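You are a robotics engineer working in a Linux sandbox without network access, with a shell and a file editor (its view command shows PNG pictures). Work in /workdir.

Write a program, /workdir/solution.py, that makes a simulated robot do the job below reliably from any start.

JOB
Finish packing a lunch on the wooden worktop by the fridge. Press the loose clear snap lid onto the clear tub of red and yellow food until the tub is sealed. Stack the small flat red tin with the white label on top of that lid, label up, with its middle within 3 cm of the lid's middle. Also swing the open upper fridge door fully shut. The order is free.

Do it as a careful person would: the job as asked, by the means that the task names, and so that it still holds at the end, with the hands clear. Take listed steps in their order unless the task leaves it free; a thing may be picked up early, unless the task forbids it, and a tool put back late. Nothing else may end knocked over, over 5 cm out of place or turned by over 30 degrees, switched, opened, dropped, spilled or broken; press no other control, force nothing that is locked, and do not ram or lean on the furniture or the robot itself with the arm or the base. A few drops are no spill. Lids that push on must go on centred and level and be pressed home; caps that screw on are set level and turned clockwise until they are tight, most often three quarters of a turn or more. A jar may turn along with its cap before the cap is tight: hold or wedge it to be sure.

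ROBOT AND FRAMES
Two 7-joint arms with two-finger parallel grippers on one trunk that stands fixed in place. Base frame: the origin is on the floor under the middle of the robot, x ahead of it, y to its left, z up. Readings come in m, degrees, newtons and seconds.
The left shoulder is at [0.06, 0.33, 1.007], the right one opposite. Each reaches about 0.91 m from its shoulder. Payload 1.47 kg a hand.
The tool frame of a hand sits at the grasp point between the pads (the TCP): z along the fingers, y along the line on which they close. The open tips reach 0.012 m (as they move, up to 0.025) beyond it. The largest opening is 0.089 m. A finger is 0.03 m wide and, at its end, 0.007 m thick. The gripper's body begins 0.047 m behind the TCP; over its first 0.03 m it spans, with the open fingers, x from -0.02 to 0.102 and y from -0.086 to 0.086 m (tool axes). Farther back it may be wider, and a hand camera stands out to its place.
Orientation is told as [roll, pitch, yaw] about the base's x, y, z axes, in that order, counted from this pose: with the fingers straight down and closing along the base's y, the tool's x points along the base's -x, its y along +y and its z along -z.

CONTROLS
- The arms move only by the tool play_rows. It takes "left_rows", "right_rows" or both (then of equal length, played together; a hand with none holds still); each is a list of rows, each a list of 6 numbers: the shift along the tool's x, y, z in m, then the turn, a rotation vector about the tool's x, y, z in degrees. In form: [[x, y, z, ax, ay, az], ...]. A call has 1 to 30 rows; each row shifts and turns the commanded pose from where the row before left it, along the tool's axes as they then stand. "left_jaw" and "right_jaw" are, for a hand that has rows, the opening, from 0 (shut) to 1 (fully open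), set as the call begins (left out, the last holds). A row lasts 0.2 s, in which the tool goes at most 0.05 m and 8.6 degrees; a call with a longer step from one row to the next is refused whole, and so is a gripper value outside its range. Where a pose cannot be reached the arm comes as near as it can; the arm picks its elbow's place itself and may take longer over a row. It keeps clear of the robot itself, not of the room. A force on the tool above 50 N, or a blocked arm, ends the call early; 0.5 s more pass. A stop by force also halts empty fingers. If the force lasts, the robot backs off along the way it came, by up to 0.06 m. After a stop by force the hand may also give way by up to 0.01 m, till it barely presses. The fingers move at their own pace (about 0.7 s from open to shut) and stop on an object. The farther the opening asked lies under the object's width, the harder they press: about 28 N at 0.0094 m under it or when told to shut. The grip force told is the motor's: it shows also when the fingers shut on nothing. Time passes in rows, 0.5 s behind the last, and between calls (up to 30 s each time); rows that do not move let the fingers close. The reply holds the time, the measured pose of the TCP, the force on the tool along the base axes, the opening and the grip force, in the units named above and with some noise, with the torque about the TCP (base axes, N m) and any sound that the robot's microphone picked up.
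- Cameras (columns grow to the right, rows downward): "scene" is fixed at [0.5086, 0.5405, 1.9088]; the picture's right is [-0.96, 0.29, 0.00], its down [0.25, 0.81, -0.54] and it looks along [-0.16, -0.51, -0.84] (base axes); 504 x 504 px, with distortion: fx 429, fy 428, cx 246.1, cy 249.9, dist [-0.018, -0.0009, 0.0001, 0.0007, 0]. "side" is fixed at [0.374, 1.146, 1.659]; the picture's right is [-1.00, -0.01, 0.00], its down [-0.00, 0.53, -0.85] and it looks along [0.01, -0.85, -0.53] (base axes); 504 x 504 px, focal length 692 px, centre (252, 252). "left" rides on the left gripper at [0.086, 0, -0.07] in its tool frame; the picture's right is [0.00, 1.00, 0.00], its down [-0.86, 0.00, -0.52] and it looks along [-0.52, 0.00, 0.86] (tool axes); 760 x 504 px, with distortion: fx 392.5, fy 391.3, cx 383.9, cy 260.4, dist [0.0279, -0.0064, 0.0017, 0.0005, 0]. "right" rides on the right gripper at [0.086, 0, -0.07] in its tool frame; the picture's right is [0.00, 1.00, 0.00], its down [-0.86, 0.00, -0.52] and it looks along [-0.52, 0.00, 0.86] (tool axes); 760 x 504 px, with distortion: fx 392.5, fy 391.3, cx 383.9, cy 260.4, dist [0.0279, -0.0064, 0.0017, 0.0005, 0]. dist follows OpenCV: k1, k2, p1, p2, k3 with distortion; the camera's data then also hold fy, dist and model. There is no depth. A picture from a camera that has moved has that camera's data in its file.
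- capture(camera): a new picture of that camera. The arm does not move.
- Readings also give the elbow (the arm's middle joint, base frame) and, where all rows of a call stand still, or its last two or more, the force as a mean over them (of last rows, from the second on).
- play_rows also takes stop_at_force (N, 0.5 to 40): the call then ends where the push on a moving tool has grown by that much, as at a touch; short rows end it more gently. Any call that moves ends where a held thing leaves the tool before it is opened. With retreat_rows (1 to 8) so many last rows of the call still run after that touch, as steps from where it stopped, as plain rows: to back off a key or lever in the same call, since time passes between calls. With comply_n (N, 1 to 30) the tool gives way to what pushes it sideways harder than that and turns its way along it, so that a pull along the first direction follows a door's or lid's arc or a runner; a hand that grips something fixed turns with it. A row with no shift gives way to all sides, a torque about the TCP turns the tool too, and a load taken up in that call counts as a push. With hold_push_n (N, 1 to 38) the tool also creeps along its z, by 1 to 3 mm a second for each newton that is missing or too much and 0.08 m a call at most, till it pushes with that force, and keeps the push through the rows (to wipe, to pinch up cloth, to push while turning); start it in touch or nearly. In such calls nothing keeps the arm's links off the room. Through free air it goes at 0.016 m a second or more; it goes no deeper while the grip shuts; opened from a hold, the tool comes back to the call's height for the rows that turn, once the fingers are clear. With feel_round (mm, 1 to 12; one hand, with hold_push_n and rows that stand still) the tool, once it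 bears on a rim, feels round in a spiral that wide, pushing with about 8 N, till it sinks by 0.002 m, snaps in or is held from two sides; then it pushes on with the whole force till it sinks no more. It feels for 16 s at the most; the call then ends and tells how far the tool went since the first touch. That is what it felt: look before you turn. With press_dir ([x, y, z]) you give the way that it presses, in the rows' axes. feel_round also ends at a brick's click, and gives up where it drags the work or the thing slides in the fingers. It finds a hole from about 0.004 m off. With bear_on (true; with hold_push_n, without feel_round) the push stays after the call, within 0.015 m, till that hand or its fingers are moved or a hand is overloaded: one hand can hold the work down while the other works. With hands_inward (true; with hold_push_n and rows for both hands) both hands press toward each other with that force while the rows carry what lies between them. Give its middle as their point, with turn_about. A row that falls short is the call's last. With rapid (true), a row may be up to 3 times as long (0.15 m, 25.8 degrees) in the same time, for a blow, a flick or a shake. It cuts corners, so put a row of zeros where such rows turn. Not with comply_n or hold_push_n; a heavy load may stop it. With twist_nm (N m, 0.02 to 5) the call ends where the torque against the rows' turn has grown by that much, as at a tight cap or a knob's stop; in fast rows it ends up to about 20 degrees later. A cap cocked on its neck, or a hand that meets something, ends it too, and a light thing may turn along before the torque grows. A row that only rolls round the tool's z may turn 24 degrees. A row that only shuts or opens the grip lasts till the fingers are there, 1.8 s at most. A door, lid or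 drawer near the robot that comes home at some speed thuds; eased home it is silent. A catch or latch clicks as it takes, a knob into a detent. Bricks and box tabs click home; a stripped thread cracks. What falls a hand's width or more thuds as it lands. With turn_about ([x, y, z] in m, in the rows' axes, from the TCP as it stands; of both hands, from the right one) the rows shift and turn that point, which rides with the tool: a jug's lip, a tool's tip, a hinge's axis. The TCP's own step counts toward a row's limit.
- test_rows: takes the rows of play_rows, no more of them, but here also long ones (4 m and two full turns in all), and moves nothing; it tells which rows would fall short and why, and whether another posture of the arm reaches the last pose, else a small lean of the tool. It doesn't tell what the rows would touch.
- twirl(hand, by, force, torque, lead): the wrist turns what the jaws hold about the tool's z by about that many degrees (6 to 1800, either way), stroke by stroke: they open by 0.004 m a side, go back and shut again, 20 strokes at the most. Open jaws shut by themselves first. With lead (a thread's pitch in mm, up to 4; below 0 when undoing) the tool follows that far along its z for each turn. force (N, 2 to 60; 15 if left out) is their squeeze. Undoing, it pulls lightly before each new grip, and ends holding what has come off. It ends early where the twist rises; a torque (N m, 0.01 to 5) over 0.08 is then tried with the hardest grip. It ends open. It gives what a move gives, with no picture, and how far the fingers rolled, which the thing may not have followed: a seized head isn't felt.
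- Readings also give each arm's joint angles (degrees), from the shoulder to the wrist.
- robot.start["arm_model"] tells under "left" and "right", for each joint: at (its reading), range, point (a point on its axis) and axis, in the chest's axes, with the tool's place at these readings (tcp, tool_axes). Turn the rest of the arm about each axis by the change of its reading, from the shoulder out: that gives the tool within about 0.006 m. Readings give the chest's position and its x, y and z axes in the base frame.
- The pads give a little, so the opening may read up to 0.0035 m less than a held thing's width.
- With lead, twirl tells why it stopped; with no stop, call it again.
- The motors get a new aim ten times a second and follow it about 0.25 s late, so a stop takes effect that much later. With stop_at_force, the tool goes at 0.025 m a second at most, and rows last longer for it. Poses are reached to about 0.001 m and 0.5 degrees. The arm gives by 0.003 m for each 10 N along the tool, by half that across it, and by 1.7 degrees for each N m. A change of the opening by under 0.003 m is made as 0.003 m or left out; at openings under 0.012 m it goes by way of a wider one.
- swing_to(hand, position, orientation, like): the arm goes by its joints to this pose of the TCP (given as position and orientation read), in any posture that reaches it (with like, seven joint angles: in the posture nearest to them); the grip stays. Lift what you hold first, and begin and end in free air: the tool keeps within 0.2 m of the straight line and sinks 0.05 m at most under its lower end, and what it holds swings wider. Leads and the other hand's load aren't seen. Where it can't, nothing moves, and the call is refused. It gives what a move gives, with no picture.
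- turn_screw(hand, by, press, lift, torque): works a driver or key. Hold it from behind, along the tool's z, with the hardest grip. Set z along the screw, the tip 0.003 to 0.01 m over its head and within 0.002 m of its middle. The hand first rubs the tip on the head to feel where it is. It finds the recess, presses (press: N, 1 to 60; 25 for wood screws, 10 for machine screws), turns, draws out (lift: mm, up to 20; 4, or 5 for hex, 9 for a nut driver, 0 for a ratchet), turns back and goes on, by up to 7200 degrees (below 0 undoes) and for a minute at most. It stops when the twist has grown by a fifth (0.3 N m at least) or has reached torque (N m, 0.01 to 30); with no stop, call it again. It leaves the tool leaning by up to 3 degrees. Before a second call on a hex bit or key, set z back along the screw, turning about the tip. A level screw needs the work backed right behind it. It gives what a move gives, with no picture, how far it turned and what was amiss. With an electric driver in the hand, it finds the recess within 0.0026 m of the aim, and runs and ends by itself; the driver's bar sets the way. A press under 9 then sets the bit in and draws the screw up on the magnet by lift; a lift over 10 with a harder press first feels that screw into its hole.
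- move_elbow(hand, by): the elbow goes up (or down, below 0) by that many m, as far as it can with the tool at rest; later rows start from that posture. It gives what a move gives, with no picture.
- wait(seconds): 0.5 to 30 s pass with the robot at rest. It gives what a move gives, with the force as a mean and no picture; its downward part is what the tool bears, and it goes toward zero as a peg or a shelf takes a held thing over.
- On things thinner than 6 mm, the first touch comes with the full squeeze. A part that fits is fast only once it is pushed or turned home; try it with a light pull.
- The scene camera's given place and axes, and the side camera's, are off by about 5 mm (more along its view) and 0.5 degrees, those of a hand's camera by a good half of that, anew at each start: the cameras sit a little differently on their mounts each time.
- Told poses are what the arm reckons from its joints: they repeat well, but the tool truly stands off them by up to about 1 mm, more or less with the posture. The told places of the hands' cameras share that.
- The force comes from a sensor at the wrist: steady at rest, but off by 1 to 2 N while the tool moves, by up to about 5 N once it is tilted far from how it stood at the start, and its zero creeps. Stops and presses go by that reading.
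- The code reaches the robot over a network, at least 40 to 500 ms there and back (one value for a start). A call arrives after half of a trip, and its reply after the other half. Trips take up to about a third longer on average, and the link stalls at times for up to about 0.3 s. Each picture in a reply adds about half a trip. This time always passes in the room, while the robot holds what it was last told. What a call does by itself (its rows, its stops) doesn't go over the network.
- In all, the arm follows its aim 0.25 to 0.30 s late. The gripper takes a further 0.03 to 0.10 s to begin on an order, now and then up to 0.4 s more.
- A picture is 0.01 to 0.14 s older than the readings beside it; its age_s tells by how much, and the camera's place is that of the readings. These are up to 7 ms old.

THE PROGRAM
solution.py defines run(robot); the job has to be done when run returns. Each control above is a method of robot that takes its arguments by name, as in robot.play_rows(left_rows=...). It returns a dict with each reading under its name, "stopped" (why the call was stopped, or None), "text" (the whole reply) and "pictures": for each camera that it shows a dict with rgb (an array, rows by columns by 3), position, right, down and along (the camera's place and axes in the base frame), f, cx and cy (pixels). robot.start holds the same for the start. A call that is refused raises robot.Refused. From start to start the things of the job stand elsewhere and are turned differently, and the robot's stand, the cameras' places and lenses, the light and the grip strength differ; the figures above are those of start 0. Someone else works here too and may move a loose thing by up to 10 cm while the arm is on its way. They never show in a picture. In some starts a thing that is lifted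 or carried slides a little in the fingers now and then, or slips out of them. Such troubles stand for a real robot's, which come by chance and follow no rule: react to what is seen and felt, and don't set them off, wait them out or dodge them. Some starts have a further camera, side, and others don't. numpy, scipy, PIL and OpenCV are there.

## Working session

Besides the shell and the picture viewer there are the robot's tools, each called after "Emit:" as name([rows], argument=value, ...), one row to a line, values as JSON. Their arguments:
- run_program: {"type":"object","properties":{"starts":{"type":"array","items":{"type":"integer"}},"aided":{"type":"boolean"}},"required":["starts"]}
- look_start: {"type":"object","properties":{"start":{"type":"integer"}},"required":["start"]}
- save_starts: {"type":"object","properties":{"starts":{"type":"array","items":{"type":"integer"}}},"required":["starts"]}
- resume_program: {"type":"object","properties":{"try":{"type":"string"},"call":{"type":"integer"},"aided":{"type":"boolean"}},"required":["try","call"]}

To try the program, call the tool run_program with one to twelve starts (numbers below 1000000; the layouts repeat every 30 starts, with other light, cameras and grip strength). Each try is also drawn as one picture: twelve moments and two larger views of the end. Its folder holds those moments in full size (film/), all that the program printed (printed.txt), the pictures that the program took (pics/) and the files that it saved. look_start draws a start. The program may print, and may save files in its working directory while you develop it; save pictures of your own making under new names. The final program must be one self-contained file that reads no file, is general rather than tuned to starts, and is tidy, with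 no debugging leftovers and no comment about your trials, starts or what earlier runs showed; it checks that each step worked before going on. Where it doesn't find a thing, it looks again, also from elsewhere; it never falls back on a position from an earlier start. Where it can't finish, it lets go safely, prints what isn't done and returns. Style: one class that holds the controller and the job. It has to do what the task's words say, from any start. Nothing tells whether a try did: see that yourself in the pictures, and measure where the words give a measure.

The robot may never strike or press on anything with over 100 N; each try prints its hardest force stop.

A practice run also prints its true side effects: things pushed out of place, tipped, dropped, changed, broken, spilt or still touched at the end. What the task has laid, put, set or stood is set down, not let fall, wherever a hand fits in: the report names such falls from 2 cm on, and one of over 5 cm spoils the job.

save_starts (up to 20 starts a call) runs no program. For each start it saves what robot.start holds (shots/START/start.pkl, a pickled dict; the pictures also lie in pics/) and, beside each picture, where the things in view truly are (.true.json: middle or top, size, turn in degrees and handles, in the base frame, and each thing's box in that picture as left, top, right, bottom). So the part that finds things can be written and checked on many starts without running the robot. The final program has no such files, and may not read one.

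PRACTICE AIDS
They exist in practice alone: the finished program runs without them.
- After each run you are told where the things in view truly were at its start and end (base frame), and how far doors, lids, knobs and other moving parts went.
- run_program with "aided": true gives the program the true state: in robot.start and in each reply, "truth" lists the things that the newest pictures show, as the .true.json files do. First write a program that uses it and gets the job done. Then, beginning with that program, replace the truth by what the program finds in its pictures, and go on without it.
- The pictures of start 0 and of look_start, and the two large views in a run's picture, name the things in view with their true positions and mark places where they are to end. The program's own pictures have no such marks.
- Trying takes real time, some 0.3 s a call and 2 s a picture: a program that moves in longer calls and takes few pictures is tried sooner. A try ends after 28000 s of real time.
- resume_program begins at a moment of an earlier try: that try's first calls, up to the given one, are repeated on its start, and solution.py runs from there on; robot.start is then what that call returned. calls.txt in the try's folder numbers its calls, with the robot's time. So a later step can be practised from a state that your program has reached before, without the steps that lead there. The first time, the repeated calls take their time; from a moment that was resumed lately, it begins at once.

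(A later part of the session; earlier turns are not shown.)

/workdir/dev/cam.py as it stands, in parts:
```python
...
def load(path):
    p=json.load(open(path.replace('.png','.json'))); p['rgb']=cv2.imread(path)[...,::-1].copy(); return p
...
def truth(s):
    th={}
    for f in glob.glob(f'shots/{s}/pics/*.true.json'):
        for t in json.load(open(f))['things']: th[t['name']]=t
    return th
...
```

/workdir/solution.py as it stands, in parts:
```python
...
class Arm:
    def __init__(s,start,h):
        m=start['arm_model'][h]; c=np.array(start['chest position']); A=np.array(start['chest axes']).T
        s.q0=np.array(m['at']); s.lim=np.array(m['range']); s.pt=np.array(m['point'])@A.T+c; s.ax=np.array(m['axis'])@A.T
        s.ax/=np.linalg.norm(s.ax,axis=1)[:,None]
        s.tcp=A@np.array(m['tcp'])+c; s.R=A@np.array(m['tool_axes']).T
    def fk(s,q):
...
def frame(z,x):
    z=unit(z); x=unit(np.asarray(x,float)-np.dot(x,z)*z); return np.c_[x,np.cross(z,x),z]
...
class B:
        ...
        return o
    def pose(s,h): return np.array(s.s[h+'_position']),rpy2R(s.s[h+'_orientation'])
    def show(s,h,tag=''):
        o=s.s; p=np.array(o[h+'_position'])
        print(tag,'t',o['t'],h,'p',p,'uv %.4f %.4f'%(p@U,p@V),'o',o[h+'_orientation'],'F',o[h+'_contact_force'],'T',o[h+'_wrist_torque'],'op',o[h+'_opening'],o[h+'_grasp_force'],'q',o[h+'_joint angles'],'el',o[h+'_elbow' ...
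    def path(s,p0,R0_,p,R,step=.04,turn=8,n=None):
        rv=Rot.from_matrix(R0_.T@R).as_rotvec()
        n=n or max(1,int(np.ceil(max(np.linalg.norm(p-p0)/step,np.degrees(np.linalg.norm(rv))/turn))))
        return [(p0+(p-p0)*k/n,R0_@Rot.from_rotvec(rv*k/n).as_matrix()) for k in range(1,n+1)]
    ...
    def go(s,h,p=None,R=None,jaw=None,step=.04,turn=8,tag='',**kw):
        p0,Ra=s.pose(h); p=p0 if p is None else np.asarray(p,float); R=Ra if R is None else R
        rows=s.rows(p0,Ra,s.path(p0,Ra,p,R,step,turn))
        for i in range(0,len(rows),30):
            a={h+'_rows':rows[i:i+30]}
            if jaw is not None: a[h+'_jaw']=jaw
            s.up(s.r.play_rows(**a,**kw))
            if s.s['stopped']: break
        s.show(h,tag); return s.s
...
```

View /workdir/v/a.png

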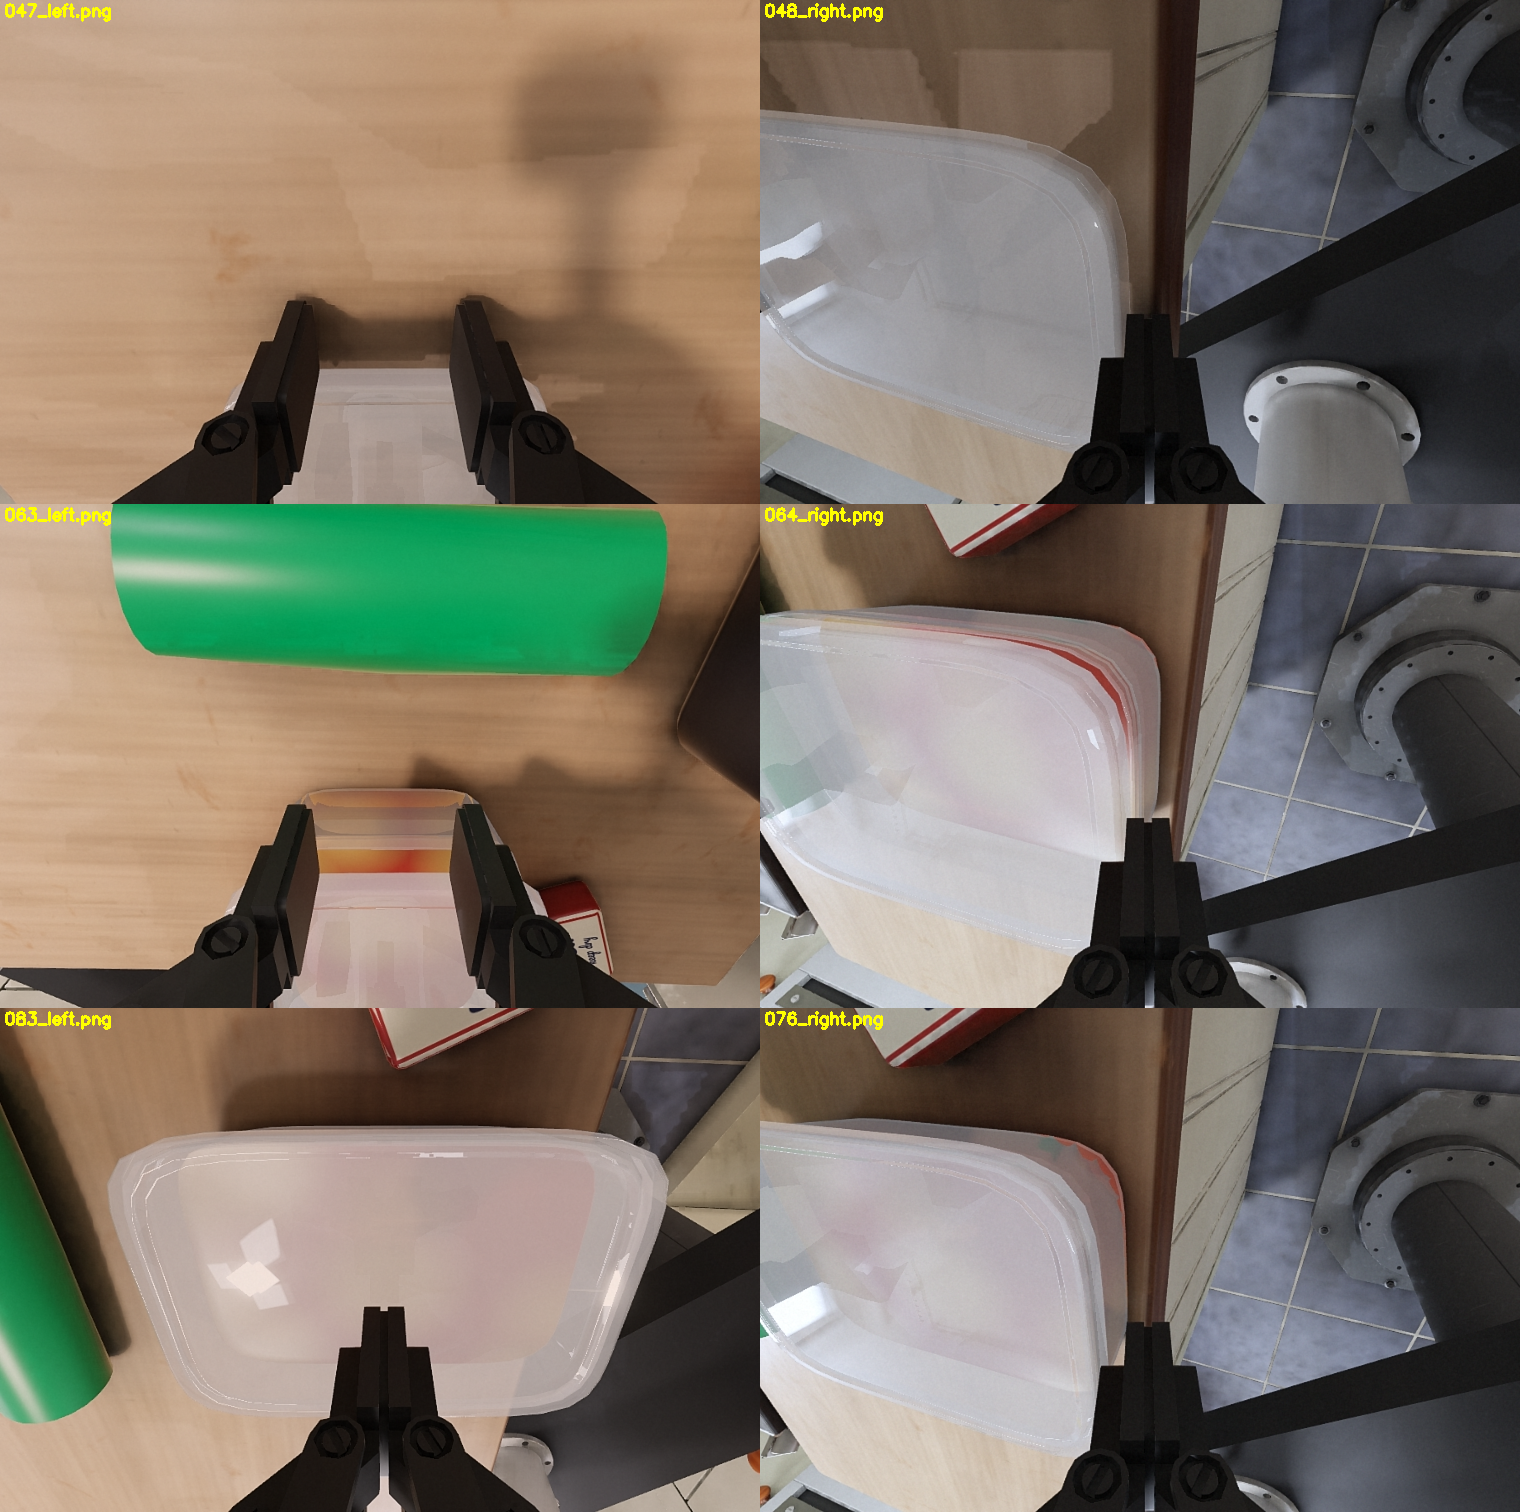

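```bash
mkdir -p /workdir/src; cd /workdir; cat > src/a_head.py <<'EOF'
"""Seal the food tub, stack the tin on it and shut the upper fridge door.

The lid is wider than the jaws, so both hands squeeze it between their
fingertips, carry it, hook one end over the tub's rim and lay it down.
Lengths are in metres and angles in degrees; poses are 4 x 4 matrices.
"""
import itertools

import cv2
import numpy as np
from scipy.ndimage import map_coordinates
from scipy.optimize import least_squares
from scipy.spatial.transform import Rotation

HANDS = ("left", "right")
UP = np.array([0.0, 0.0, 1.0])
DOWN = np.diag([1.0, -1.0, -1.0])
CAMERA_MOUNT = np.array([0.086, 0.0, -0.07])
OPENING = 0.089

# Length, width and height of the things.
SIZE = {
    "lid": (0.180, 0.124, 0.0094),
    "tub": (0.171, 0.118, 0.053),
    "tin": (0.066, 0.046, 0.026),
    "roll": (0.160, 0.050, 0.045),
    "caddy": (0.128, 0.128, 0.074),
}

# The furniture in the worktop's frame: origin on its top at the front corner
# by the fridge, x toward the wall, y along the front edge.
WORKTOP_HEIGHT = 0.9
WORKTOP = (0.41, 0.65)
HINGE = (-0.182, -0.686)
FURNITURE = [
    ((-0.205, 0.6), (-0.75, -0.078), (-0.9, 1.0)),   # fridge
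    ((0.40, 0.9), (-0.08, 0.9), (-0.9, 0.14)),       # hob and grill
    ((-1.3, -0.85), (-0.27, 1.5), (0.47, 1.3)),      # wall cupboards
    ((-1.5, -0.75), (-0.27, 1.5), (-0.9, 0.02)),     # counter behind the robot
]
# The door in its own frame: x from the hinge to the free edge, y outward.
DOOR_WIDTH, DOOR_FACE, DOOR_BOTTOM = 0.578, 0.02, -0.225
DOOR = [
    ((0.0, DOOR_WIDTH), (-0.05, DOOR_FACE), (DOOR_BOTTOM, 0.95)),
    ((0.03, 0.55), (-0.16, -0.05), (DOOR_BOTTOM, 0.95)),     # shelves
    ((0.528, 0.558), (DOOR_FACE, 0.088), (-0.15, 0.2)),      # handle
]


def shift(x=0.0, y=0.0, z=0.0):
    pose = np.eye(4)
    pose[:3, 3] = x, y, z
    return pose


def turn(axis, degrees):
    pose = np.eye(4)
    pose[:3, :3] = Rotation.from_euler(axis, degrees, degrees=True).as_matrix()
    return pose


def flat(x, y, z, yaw):
    return shift(x, y, z) @ turn("z", yaw)


def yaw_of(pose):
    return np.degrees(np.arctan2(pose[..., 1, 0], pose[..., 0, 0]))


def heading(degrees):
    return np.array([np.cos(np.radians(degrees)), np.sin(np.radians(degrees))])


def wrap(degrees, period=360.0):
    return (degrees + period / 2) % period - period / 2


def apply(pose, points):
    return np.asarray(points) @ pose[:3, :3].T + pose[:3, 3]


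def tool_pose(numbers):
    """Poses from (x, y, z, the wrist's lean toward x and y, the camera's side)."""
    numbers = np.asarray(numbers, float)
    rows = numbers.reshape(-1, 6)
    lean = Rotation.from_rotvec(np.c_[-rows[:, 4], rows[:, 3], 0 * rows[:, 3]], degrees=True)
    roll = Rotation.from_rotvec(np.outer(rows[:, 5], UP), degrees=True)
    poses = np.tile(np.eye(4), (len(rows), 1, 1))
    poses[:, :3, :3] = (lean * roll).as_matrix() @ DOWN
    poses[:, :3, 3] = rows[:, :3]
    return poses.reshape(numbers.shape[:-1] + (4, 4))


def tool_numbers(pose):
    """The inverse of tool_pose, for one pose."""
    wrist = -pose[:3, 2]
    side = np.hypot(*wrist[:2])
    lean = wrist[:2] / max(side, 1e-9) * np.degrees(np.arctan2(side, wrist[2]))
    upright = np.linalg.inv(tool_pose([0, 0, 0, *lean, 0]) @ turn("x", 180)) @ pose
    return np.r_[pose[:3, 3], lean, yaw_of(upright)]


def step_between(a, b):
    """The row (shift and rotation vector in a's axes) that leads from a to b."""
    change = np.linalg.inv(a) @ b
    return np.r_[change[:3, 3], Rotation.from_matrix(change[:3, :3]).as_rotvec(degrees=True)]


def stepped(pose, row):
    change = shift(*row[:3])
    change[:3, :3] = Rotation.from_rotvec(row[3:], degrees=True).as_matrix()
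    return pose @ change


def block(frame, spans):
    """A box as (pose of its middle, half sizes) from its spans in a frame."""
    spans = np.array(spans, float)
    return frame @ shift(*spans.mean(1)), np.ptp(spans, axis=1) / 2


def tip_reach(opening):
    """How far the fingertips stand beyond the TCP."""
    return float(np.interp(opening, [0, 0.03, 0.0535, 0.07, 0.08, 0.089],
                           [0.0246, 0.0246, 0.0225, 0.0192, 0.016, 0.012]))


class Unfinished(Exception):
    """A step that could not be done."""


EOF
cat > src/b_arm.py <<'EOF'
class LunchPacker:
    def __init__(self, robot):
        self.robot = robot
        self.state = dict(robot.start)
        self.heard = ""
        self.random = np.random.default_rng(0)
        self.arms = {hand: self.arm_model(hand) for hand in HANDS}
        self.mount = {camera: np.zeros(6) for camera in HANDS + ("scene", "side")}
        self.worktop = None
        self.door_angle = None
        self.things = {}

    # ------------------------------------------------------------ the arms

    def arm_model(self, hand):
        """Joint axes at the start, and spheres that cover each link."""
        told = self.state["arm_model"][hand]
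        chest = shift(*self.state["chest position"])
        chest[:3, :3] = np.array(self.state["chest axes"]).T
        point = apply(chest, told["point"])
        axis = np.array(told["axis"]) @ chest[:3, :3].T
        axis /= np.linalg.norm(axis, axis=1, keepdims=True)
        tool = shift(*told["tcp"])
        tool[:3, :3] = np.array(told["tool_axes"]).T
        tool = chest @ tool
        fore = axis[4] * np.sign(axis[4] @ (point[4] - point[3]))
        upper = point[2] - point[1]
        capsules = [  # link, both ends, radius, number of spheres
            (0, point[0] - 0.25 * UP, point[0], 0.068, 4),
            (1, point[1] - 0.04 * axis[1], point[1] + 0.07 * axis[1], 0.075, 2),
            (2, point[1] + 0.25 * upper + 0.04 * axis[1], point[1] + 0.5 * upper, 0.062, 2),
            (3, point[1] + 0.7 * upper, point[3], 0.06, 2),
            (4, point[3] - 0.06 * axis[3], point[4] - 0.25 * fore - 0.02 * axis[3], 0.058, 3),
            (5, point[4] - 0.21 * fore, point[4] - 0.16 * fore, 0.052, 2),
            (5, point[4] - 0.1 * fore + 0.03 * axis[5], point[4] + 0.065 * axis[5], 0.048, 3),
            (6, point[4], apply(tool, [0, 0, -0.247]), 0.052, 2),
            (7, apply(tool, [0, 0, -0.2]), apply(tool, [0, 0, -0.12]), 0.044, 3),
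        ]
        spheres = [(link, *centre, radius + 0.012) for link, a, b, radius, count in capsules
                   for centre in np.linspace(a, b, count)]
        for *centre, radius in [(0, 0.025, -0.085, 0.033), (0, -0.025, -0.085, 0.033),
                                (0.086, 0, -0.078, 0.025), (0.055, 0, -0.11, 0.018),
                                (-0.05, 0.022, -0.115, 0.027), (-0.05, -0.022, -0.115, 0.027)]:
            spheres.append((7, *apply(tool, centre), radius + 0.005))
        spheres = np.array(spheres)
        return dict(at=np.array(told["at"], float), limits=np.array(told["range"], float),
                    point=point, axis=axis, tool=tool, link=spheres[:, 0].astype(int),
                    centre=spheres[:, 1:4], radius=spheres[:, 4])

    def links(self, hand, joints):
        """How each link has moved since the start: N x 8 poses for N postures."""
        arm = self.arms[hand]
        angles = np.radians(joints - arm["at"])
        own = np.tile(np.eye(4), angles.shape + (1, 1))
        spin = Rotation.from_rotvec((angles[..., None] * arm["axis"]).reshape(-1, 3))
        own[..., :3, :3] = spin.as_matrix().reshape(angles.shape + (3, 3))
        own[..., :3, 3] = arm["point"] - np.einsum("njab,jb->nja", own[..., :3, :3], arm["point"])
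        moved = [np.broadcast_to(np.eye(4), (len(joints), 4, 4))]
        for joint in range(7):
            moved.append(moved[-1] @ own[:, joint])
        return np.stack(moved, 1)

    def follow(self, hand, joints, paths):
        """Postures along N x K poses, and which of the N paths the arm can follow."""
        arm = self.arms[hand]
        joints = np.broadcast_to(joints, (len(paths), 7))
        low, high = arm["limits"].T
        postures, able = [], np.ones(len(paths), bool)
        for goal in paths.transpose(1, 0, 2, 3):
            for _ in range(4):
                moved = self.links(hand, joints)
                tool = moved[:, 7] @ arm["tool"]
                spin = Rotation.from_matrix(goal[:, :3, :3] @ tool[:, :3, :3].transpose(0, 2, 1))
                error = np.c_[goal[:, :3, 3] - tool[:, :3, 3], 0.3 * spin.as_rotvec()]
                axis = np.einsum("njab,jb->nja", moved[:, :7, :3, :3], arm["axis"])
                point = np.einsum("njab,jb->nja", moved[:, :7, :3, :3], arm["point"]) + moved[:, :7, :3, 3]
                lever = np.concatenate([np.cross(axis, tool[:, None, :3, 3] - point), 0.3 * axis], 2)
                change = np.degrees(lever @ np.linalg.solve(
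                    lever.transpose(0, 2, 1) @ lever + 1e-4 * np.eye(6), error[..., None]))[..., 0]
                change /= np.maximum(1, np.abs(change).max(1, keepdims=True) / 20)
                joints = np.clip(joints + change, low, high)
            able &= np.linalg.norm(error, axis=1) < 0.002
            able &= np.minimum(joints - low, high - joints).min(1) > 3
            able &= np.linalg.norm(point[:, 4] - point[:, 1], axis=1) < 0.632
            postures.append(joints)
        return np.stack(postures, 1), able

    def body(self, hand, postures, opening):
        """Spheres (x, y, z, radius) that cover the arm, its fingers last."""
        arm = self.arms[hand]
        moved = self.links(hand, postures.reshape(-1, 7))
        half, tip = opening / 2, tip_reach(opening)
        fingers = np.array([(x, side * (half + out), z, radius) for side in (-1, 1) for x, out, z, radius in [
            (0, 0.014, tip - 0.072, 0.026), (0, 0.008, tip - 0.043, 0.019),
            (-0.008, 0.004, tip - 0.022, 0.01), (0.008, 0.004, tip - 0.022, 0.01),
            (-0.01, 0.003, tip - 0.005, 0.007), (0, 0.003, tip - 0.005, 0.007),
            (0.01, 0.003, tip - 0.005, 0.007)]])
        link = np.r_[arm["link"], [7] * len(fingers)]
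        centre = np.r_[arm["centre"], apply(arm["tool"], fingers[:, :3])]
        centre = np.einsum("nsab,sb->nsa", moved[:, link, :3, :3], centre) + moved[:, link, :3, 3]
        radius = np.broadcast_to(np.r_[arm["radius"], fingers[:, 3]], centre.shape[:2])
        return np.dstack([centre, radius]).reshape(postures.shape[:-1] + (-1, 4))

    def body_now(self, hand):
        return self.body(hand, self.joints(hand), self.state[hand + "_opening"])

    def door_frame(self, angle):
        """The door's frame; its y axis points out of the outer face."""
        return self.worktop @ flat(*HINGE, 0, 90 + angle)

    def obstacles(self, without=()):
        boxes = [block(self.worktop, spans) for spans in FURNITURE]
        if "worktop" not in without:
            boxes.append(block(self.worktop, [(0, WORKTOP[0]), (0, WORKTOP[1]), (-0.9, 0)]))
        if "door" not in without and self.door_angle is not None:
            boxes += [block(self.door_frame(self.door_angle), spans) for spans in DOOR]
        for name, pose in self.things.items():
            if name not in without:
                boxes.append((pose @ shift(z=SIZE[name][2] / 2), np.array(SIZE[name]) / 2))
        return boxes

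    @staticmethod
    def room_gap(body, boxes):
        """The least distance between a body's spheres and the boxes."""
        gap = np.full(body.shape[:-1], np.inf)
        for pose, half in boxes:
            out = np.abs((body[..., :3] - pose[:3, 3]) @ pose[:3, :3]) - half
            gap = np.minimum(gap, np.linalg.norm(np.maximum(out, 0), axis=-1) + np.minimum(out.max(-1), 0))
        return (gap - body[..., 3]).min(-1)

    @staticmethod
    def body_gap(a, b):
        """The least distance between two bodies."""
        square = ((a[..., :, None, :3] ** 2).sum(-1) + (b[..., None, :, :3] ** 2).sum(-1)
                  - 2 * a[..., :3] @ np.swapaxes(b[..., :3], -1, -2))
        return (np.sqrt(np.maximum(square, 0)) - a[..., :, None, 3] - b[..., None, :, 3]).min((-1, -2))

    def own_gap(self, hand, body):
        """The least distance from a hand to its own arm's column and upper arm."""
        link = self.arms[hand]["link"]
        return self.body_gap(body[..., :np.sum(link <= 2), :], body[..., np.sum(link <= 5):, :])

    # -------------------------------------------------------------- moving

    def pose(self, hand):
        pose = shift(*self.state[hand + "_position"])
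        spin = Rotation.from_euler("xyz", self.state[hand + "_orientation"], degrees=True)
        pose[:3, :3] = spin.as_matrix() @ np.diag([-1.0, 1.0, -1.0])
        return pose

    def joints(self, hand):
        return np.array(self.state[hand + "_joint angles"], float)

    def force(self, hand):
        return np.array(self.state[hand + "_contact_force"], float)

    def call(self, control, **arguments):
        """Runs a control, keeps its readings and tells why it stopped, if it did."""
        reply = getattr(self.robot, control)(**arguments)
        self.state.update(reply)
        self.heard += str(reply.get("heard") or "")
        return reply["stopped"]

    def move(self, paths, stride=0.04, jaws=None, rest=1, **options):
        """Takes each hand through its list of poses, the hands keeping step."""
        last = {hand: self.pose(hand) for hand in paths}
        rows = {hand: [] for hand in paths}
        for goals in zip(*paths.values()):
            steps = [step_between(last[hand], goal) for hand, goal in zip(paths, goals)]
            count = max(max(np.linalg.norm(step[:3]) / stride, np.linalg.norm(step[3:]) / 8) for step in steps)
            count = max(1, int(np.ceil(count)))
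            for hand, step in zip(paths, steps):
                way = [stepped(last[hand], step * k / count) for k in range(count + 1)]
                rows[hand] += [step_between(a, b).tolist() for a, b in zip(way, way[1:])]
                last[hand] = way[-1]
        for hand in paths:
            rows[hand] += [[0.0] * 6] * rest
        options.update({hand + "_jaw": float(opening / OPENING) for hand, opening in (jaws or {}).items()})
        for first in range(0, len(rows[hand]), 30):
            stopped = self.call("play_rows", **options,
                                **{hand + "_rows": rows[hand][first:first + 30] for hand in paths})
            if stopped:
                return stopped
        return None

    def set_jaw(self, hand, opening):
        if abs(self.state[hand + "_opening"] - opening) > 0.002:
            self.move({hand: [self.pose(hand)]}, jaws={hand: opening}, rest=4)

    def routes(self, hand, goal, count):
        """Paths from here to a pose: straight, then over ever wider detours."""
        start, end = tool_numbers(self.pose(hand)), tool_numbers(goal)
        shoulder = self.arms[hand]["point"][1]
        end[5] = start[5] + wrap(end[5] - start[5])
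        corners = []
        for k in range(count):
            last = end + [0, 0, 0, 0, 0, -360 * np.sign(end[5] - start[5]) * (k % 2)]
            vias = np.linspace(start, last, 4)
            if k >= 2:
                scale = (k / count) ** 0.5
                for via, near in ((vias[1], start), (vias[2], last)):
                    via += (near - via) * self.random.random(6)
                    via[:2] += (shoulder[:2] - via[:2]) * self.random.uniform(-0.1, 0.5) * scale
                    via[:3] += self.random.normal(0, 0.04, 3) * scale + UP * self.random.uniform(0, 0.15) * scale
                    via[3:5] *= self.random.random()
            corners.append(vias)
        corners = np.array(corners)
        legs = np.abs(np.diff(corners, axis=1))
        length = np.maximum(np.linalg.norm(legs[..., :3], axis=2) / 0.035, np.linalg.norm(legs[..., 3:], axis=2) / 12)
        share = np.linspace(0, 1, int(np.clip(length.sum(1).max(), 4, 50)) + 1)[1:]
        paths = []
        for vias, leg in zip(corners, length + 1e-6):
            along = np.r_[0, leg.cumsum()] / leg.sum()
            paths.append(np.stack([np.interp(share, along, column) for column in vias.T], 1))
        return tool_pose(np.array(paths)), length.sum(1)

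    def find_route(self, hand, goal, then=(), opening=None):
        """A clear path to a pose from which the poses `then` can be followed, or None."""
        other = self.body_now(HANDS[hand == "left"])
        opening = self.state[hand + "_opening"] if opening is None else opening
        boxes = self.obstacles()
        now = self.body_now(hand)
        least = min(0.0, self.room_gap(now, boxes) - 0.002, self.body_gap(now, other) - 0.002)
        for count in (2, 24, 120):
            paths, length = self.routes(hand, goal, count)
            postures, able = self.follow(hand, self.joints(hand), paths)
            if len(then) and able.any():
                able &= self.follow(hand, postures[:, -1], np.tile(then, (count, 1, 1, 1)))[1]
            if not able.any():
                continue
            body = self.body(hand, postures[able], opening)
            gaps = np.minimum(self.room_gap(body, boxes), self.body_gap(body, other))
            gaps = np.minimum(gaps, self.own_gap(hand, body) + 0.02)
            gap = gaps.min(1)
            wanted = min(0.025, gaps[:, -1].max(), self.room_gap(now, boxes), self.body_gap(now, other)) - 0.003
            best = np.argmax(np.minimum(gap, wanted) + 0.3 * np.minimum(gaps, 0.04).mean(1) - 1e-4 * length[able])
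            if gap[best] >= max(wanted, least) or (count == 120 and gap[best] >= least):
                return paths[able][best]
        return None

    def travel(self, hand, *goals, then=()):
        """Goes through free air to the first of the poses that can be reached."""
        for goal in goals:
            for _ in range(3):
                route = self.find_route(hand, goal, then)
                if route is None:
                    break
                if self.move({hand: route}, stride=0.045, stop_at_force=None):
                    raise Unfinished(f"the {hand} arm met something on its way")
                miss = step_between(self.pose(hand), goal)
                if np.linalg.norm(miss[:3]) < 0.004 and np.linalg.norm(miss[3:]) < 2:
                    return True
        return False

EOF
sed -i 's/, stop_at_force=None//' src/b_arm.py
cat > src/c_cam.py <<'EOF'
    def viewpoint(self, spot, side, distance, slant):
        """The tool pose whose camera stands on one side of a spot and looks at it.

        `slant` is the angle of the line of sight from the vertical; the spot
        appears above the picture's middle, clear of the fingers.
        """
        pose = tool_pose([0, 0, 0, *((slant - 24) * heading(side)), side])
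        sight = np.r_[np.sin(np.radians(slant)) * heading(side), np.cos(np.radians(slant))]
        return shift(*(spot + distance * sight - pose[:3, :3] @ CAMERA_MOUNT)) @ pose

EOF
cat > dev/w1.py <<'EOF'
import pickle,time
def run(robot):
    np.set_printoptions(precision=3,suppress=True,linewidth=200)
    s=LunchPacker(robot); T={}
    def upd(o):
        for t in o.get('truth') or []: T[t['name']]=t
    upd(robot.start); log=[]
    def cap(c,tag):
        o=robot.capture(camera=c); upd(o); p=dict(o['pictures'][c]); p.update(camera=c,tag=tag,joints={h:s.joints(h) for h in HANDS},opening={h:s.state[h+'_opening'] for h in HANDS},tool={h:s.pose(h) for h in HANDS}); log.append(p)
    piv=T['fridge door']['pivot']
    s.worktop=flat(piv[0],piv[1],.9,45)@shift(-HINGE[0],-HINGE[1]); s.door_angle=35
    def go(h,*g):
        t=time.time(); ok=s.travel(h,*g); print(h,ok,'%.1fs'%(time.time()-t),tool_numbers(s.pose(h)),s.joints(h)); return ok
    s.set_jaw('left',0); s.set_jaw('right',0)
    if np.linalg.norm(s.pose('right')[:2,3]-[.22,-.35])<.25:
        go('right',tool_pose([.27,-.3,1.17,0,0,180]))
    cap('right','r0')
    mid=apply(s.worktop,[.17,.31,0])
    for side,d,sl in ((225,.40,22),(315,.40,16),(45,.40,4)):
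        go('left',s.viewpoint(mid,side,d,sl)); cap('left','over')
    cap('scene','over')
    for n in ('lid','food tub','tea tin'):
        c=np.array(T[n]['centre'])
        for side in ((45,285) if n!='food tub' else (285,45)):
            if n=='tea tin' and side==285: continue
            if go('left',s.viewpoint(c,side,.22,6),s.viewpoint(c,side,.22,0)): cap('left',n)
    pickle.dump(dict(start={k:v for k,v in robot.start.items()},log=log,truth=T),open('data.pkl','wb'))
EOF
cat src/a_head.py src/b_arm.py src/c_cam.py dev/w1.py > solution.py; python3 - <<'EOF'
import pickle,numpy as np,time
exec(open('solution.py').read())
class R: start=pickle.load(open('shots/0/start.pkl','rb'))
s=LunchPacker(R); s.worktop=flat(.952,-.683,.9,45)@shift(-HINGE[0],-HINGE[1]); s.door_angle=35
np.set_printoptions(precision=3,suppress=True,linewidth=200)
print(tool_numbers(s.pose('left')),np.abs(tool_pose(tool_numbers(tool_pose([1,2,3,20,-30,77])))-tool_pose([1,2,3,20,-30,77])).max())
print(s.arms['left']['limits'].T)
for h in HANDS: b=s.body_now(h); print(h,s.room_gap(b,s.obstacles()),s.own_gap(h,b),(s.links(h,s.joints(h)[None])[0,7]@s.arms[h]['tool'])[:3,3])
mid=apply(s.worktop,[.17,.31,0])
for side,d,sl in ((225,.40,22),(315,.40,16),(45,.40,4)):
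    g=s.viewpoint(mid,side,d,sl); t=time.time(); r=s.find_route('left',g); print(tool_numbers(g),None if r is None else r.shape,time.time()-t)
EOF
```

```text
[  0.39    0.029   1.188  -0.     -0.    180.   ] 5.551115123125783e-17
[[-175. -116. -175.   -3. -175.  -95. -175.]
 [ 175.  118.  175.  181.  175.  178.  175.]]
left 0.016963331018233177 -0.174 [0.39  0.029 1.187]
right 0.029629834152508243 -0.174 [ 0.281 -0.664  1.231]Traceback (most recent call last):
  File "<stdin>", line 11, in <module>
  File "<string>", line 361, in find_route
  File "<string>", line 230, in body
ValueError: operands could not be broadcast together with shapes (26,43,3) (43,26,3) 
```

```bash
cd /workdir; python3 - <<'EOF'
s=open('src/b_arm.py').read()
s=s.replace('''        centre = np.einsum("nsab,sb->nsa", moved[:, link, :3, :3], centre) + moved[:, link, :3, 3]
''','''        moved = moved[:, link]
        centre = np.einsum("nsab,sb->nsa", moved[..., :3, :3], centre) + moved[..., :3, 3]
''')
open('src/b_arm.py','w').write(s)
EOF
cat src/a_head.py src/b_arm.py src/c_cam.py dev/w1.py > solution.py; cat > dev/t1.py <<'EOF'
import pickle,numpy as np,time,sys
sys.path.insert(0,'dev')
from cam import truth
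exec(open('solution.py').read())
np.set_printoptions(precision=3,suppress=True,linewidth=200)
for st in (0,3,5,9,12):
    class R: start=pickle.load(open(f'shots/{st}/start.pkl','rb'))
    piv=truth(st)['fridge door']['pivot']
    s=LunchPacker(R); s.worktop=flat(piv[0],piv[1],.9,45)@shift(-HINGE[0],-HINGE[1]); s.door_angle=35
    for h in HANDS: b=s.body_now(h); print(h,'%.3f %.3f'%(s.room_gap(b,s.obstacles()),s.own_gap(h,b)),end=' ')
    print(s.body_gap(s.body_now('left'),s.body_now('right')))
    mid=apply(s.worktop,[.17,.31,0])
    for side,d,sl in ((225,.40,22),(315,.40,16),(45,.40,4)):
        g=s.viewpoint(mid,side,d,sl); t=time.time(); r=s.find_route('left',g); print(tool_numbers(g),None if r is None else r.shape,'%.2f'%(time.time()-t))
EOF
python3 dev/t1.py
```

```text
left 0.017 0.302 right 0.030 0.295 0.3211091851450163
[   0.45     0.223    1.198    1.414    1.414 -135.   ] (26, 4, 4) 0.03
[  0.521   0.246   1.203  -5.657   5.657 -45.   ] (18, 4, 4) 0.02
[  0.476   0.25    1.204 -14.142 -14.142  45.   ] (18, 4, 4) 0.02
left 0.016 0.223 right 0.058 0.255 0.12193493711125625
[   0.414    0.258    1.198    1.414    1.414 -135.   ] (26, 4, 4) 0.03
[  0.485   0.281   1.203  -5.657   5.657 -45.   ] (18, 4, 4) 0.02
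[  0.44    0.285   1.204 -14.142 -14.142  45.   ] (18, 4, 4) 0.02
left 0.016 0.263 right 0.047 0.238 0.12023156945691688
[   0.414    0.258    1.198    1.414    1.414 -135.   ] (26, 4, 4) 0.03
[  0.485   0.281   1.203  -5.657   5.657 -45.   ] (18, 4, 4) 0.02
[  0.44    0.285   1.204 -14.142 -14.142  45.   ] (18, 4, 4) 0.02
left 0.017 0.307 right 0.093 0.204 0.1895944233015155
[   0.45     0.223    1.198    1.414    1.414 -135.   ] (26, 4, 4) 0.03
[  0.521   0.246   1.203  -5.657   5.657 -45.   ] (18, 4, 4) 0.02
[  0.476   0.25    1.204 -14.142 -14.142  45.   ] (18, 4, 4) 0.02
left 0.034 0.292 right 0.046 0.294 0.34663998197825896
[   0.485    0.187    1.198    1.414    1.414 -135.   ] (26, 4, 4) 0.03
[  0.556   0.21    1.203  -5.657   5.657 -45.   ] (18, 4, 4) 0.02
[  0.511   0.214   1.204 -14.142 -14.142  45.   ] (18, 4, 4) 0.02
```

```bash
cd /workdir; python3 - <<'EOF'
s=open('src/b_arm.py').read()
s=s.replace('''    @staticmethod
    def room_gap(body, boxes):
        """The least distance between a body's spheres and the boxes."""
''','''    def room_gap(self, body, boxes):
        """The least distance between the boxes and a body, from its upper arm on."""
        body = body[..., np.sum(self.arms["left"]["link"] <= 1):, :]
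''')
open('src/b_arm.py','w').write(s)
EOF
cat src/a_head.py src/b_arm.py src/c_cam.py dev/w1.py > solution.py
```

```text
(no output)
```

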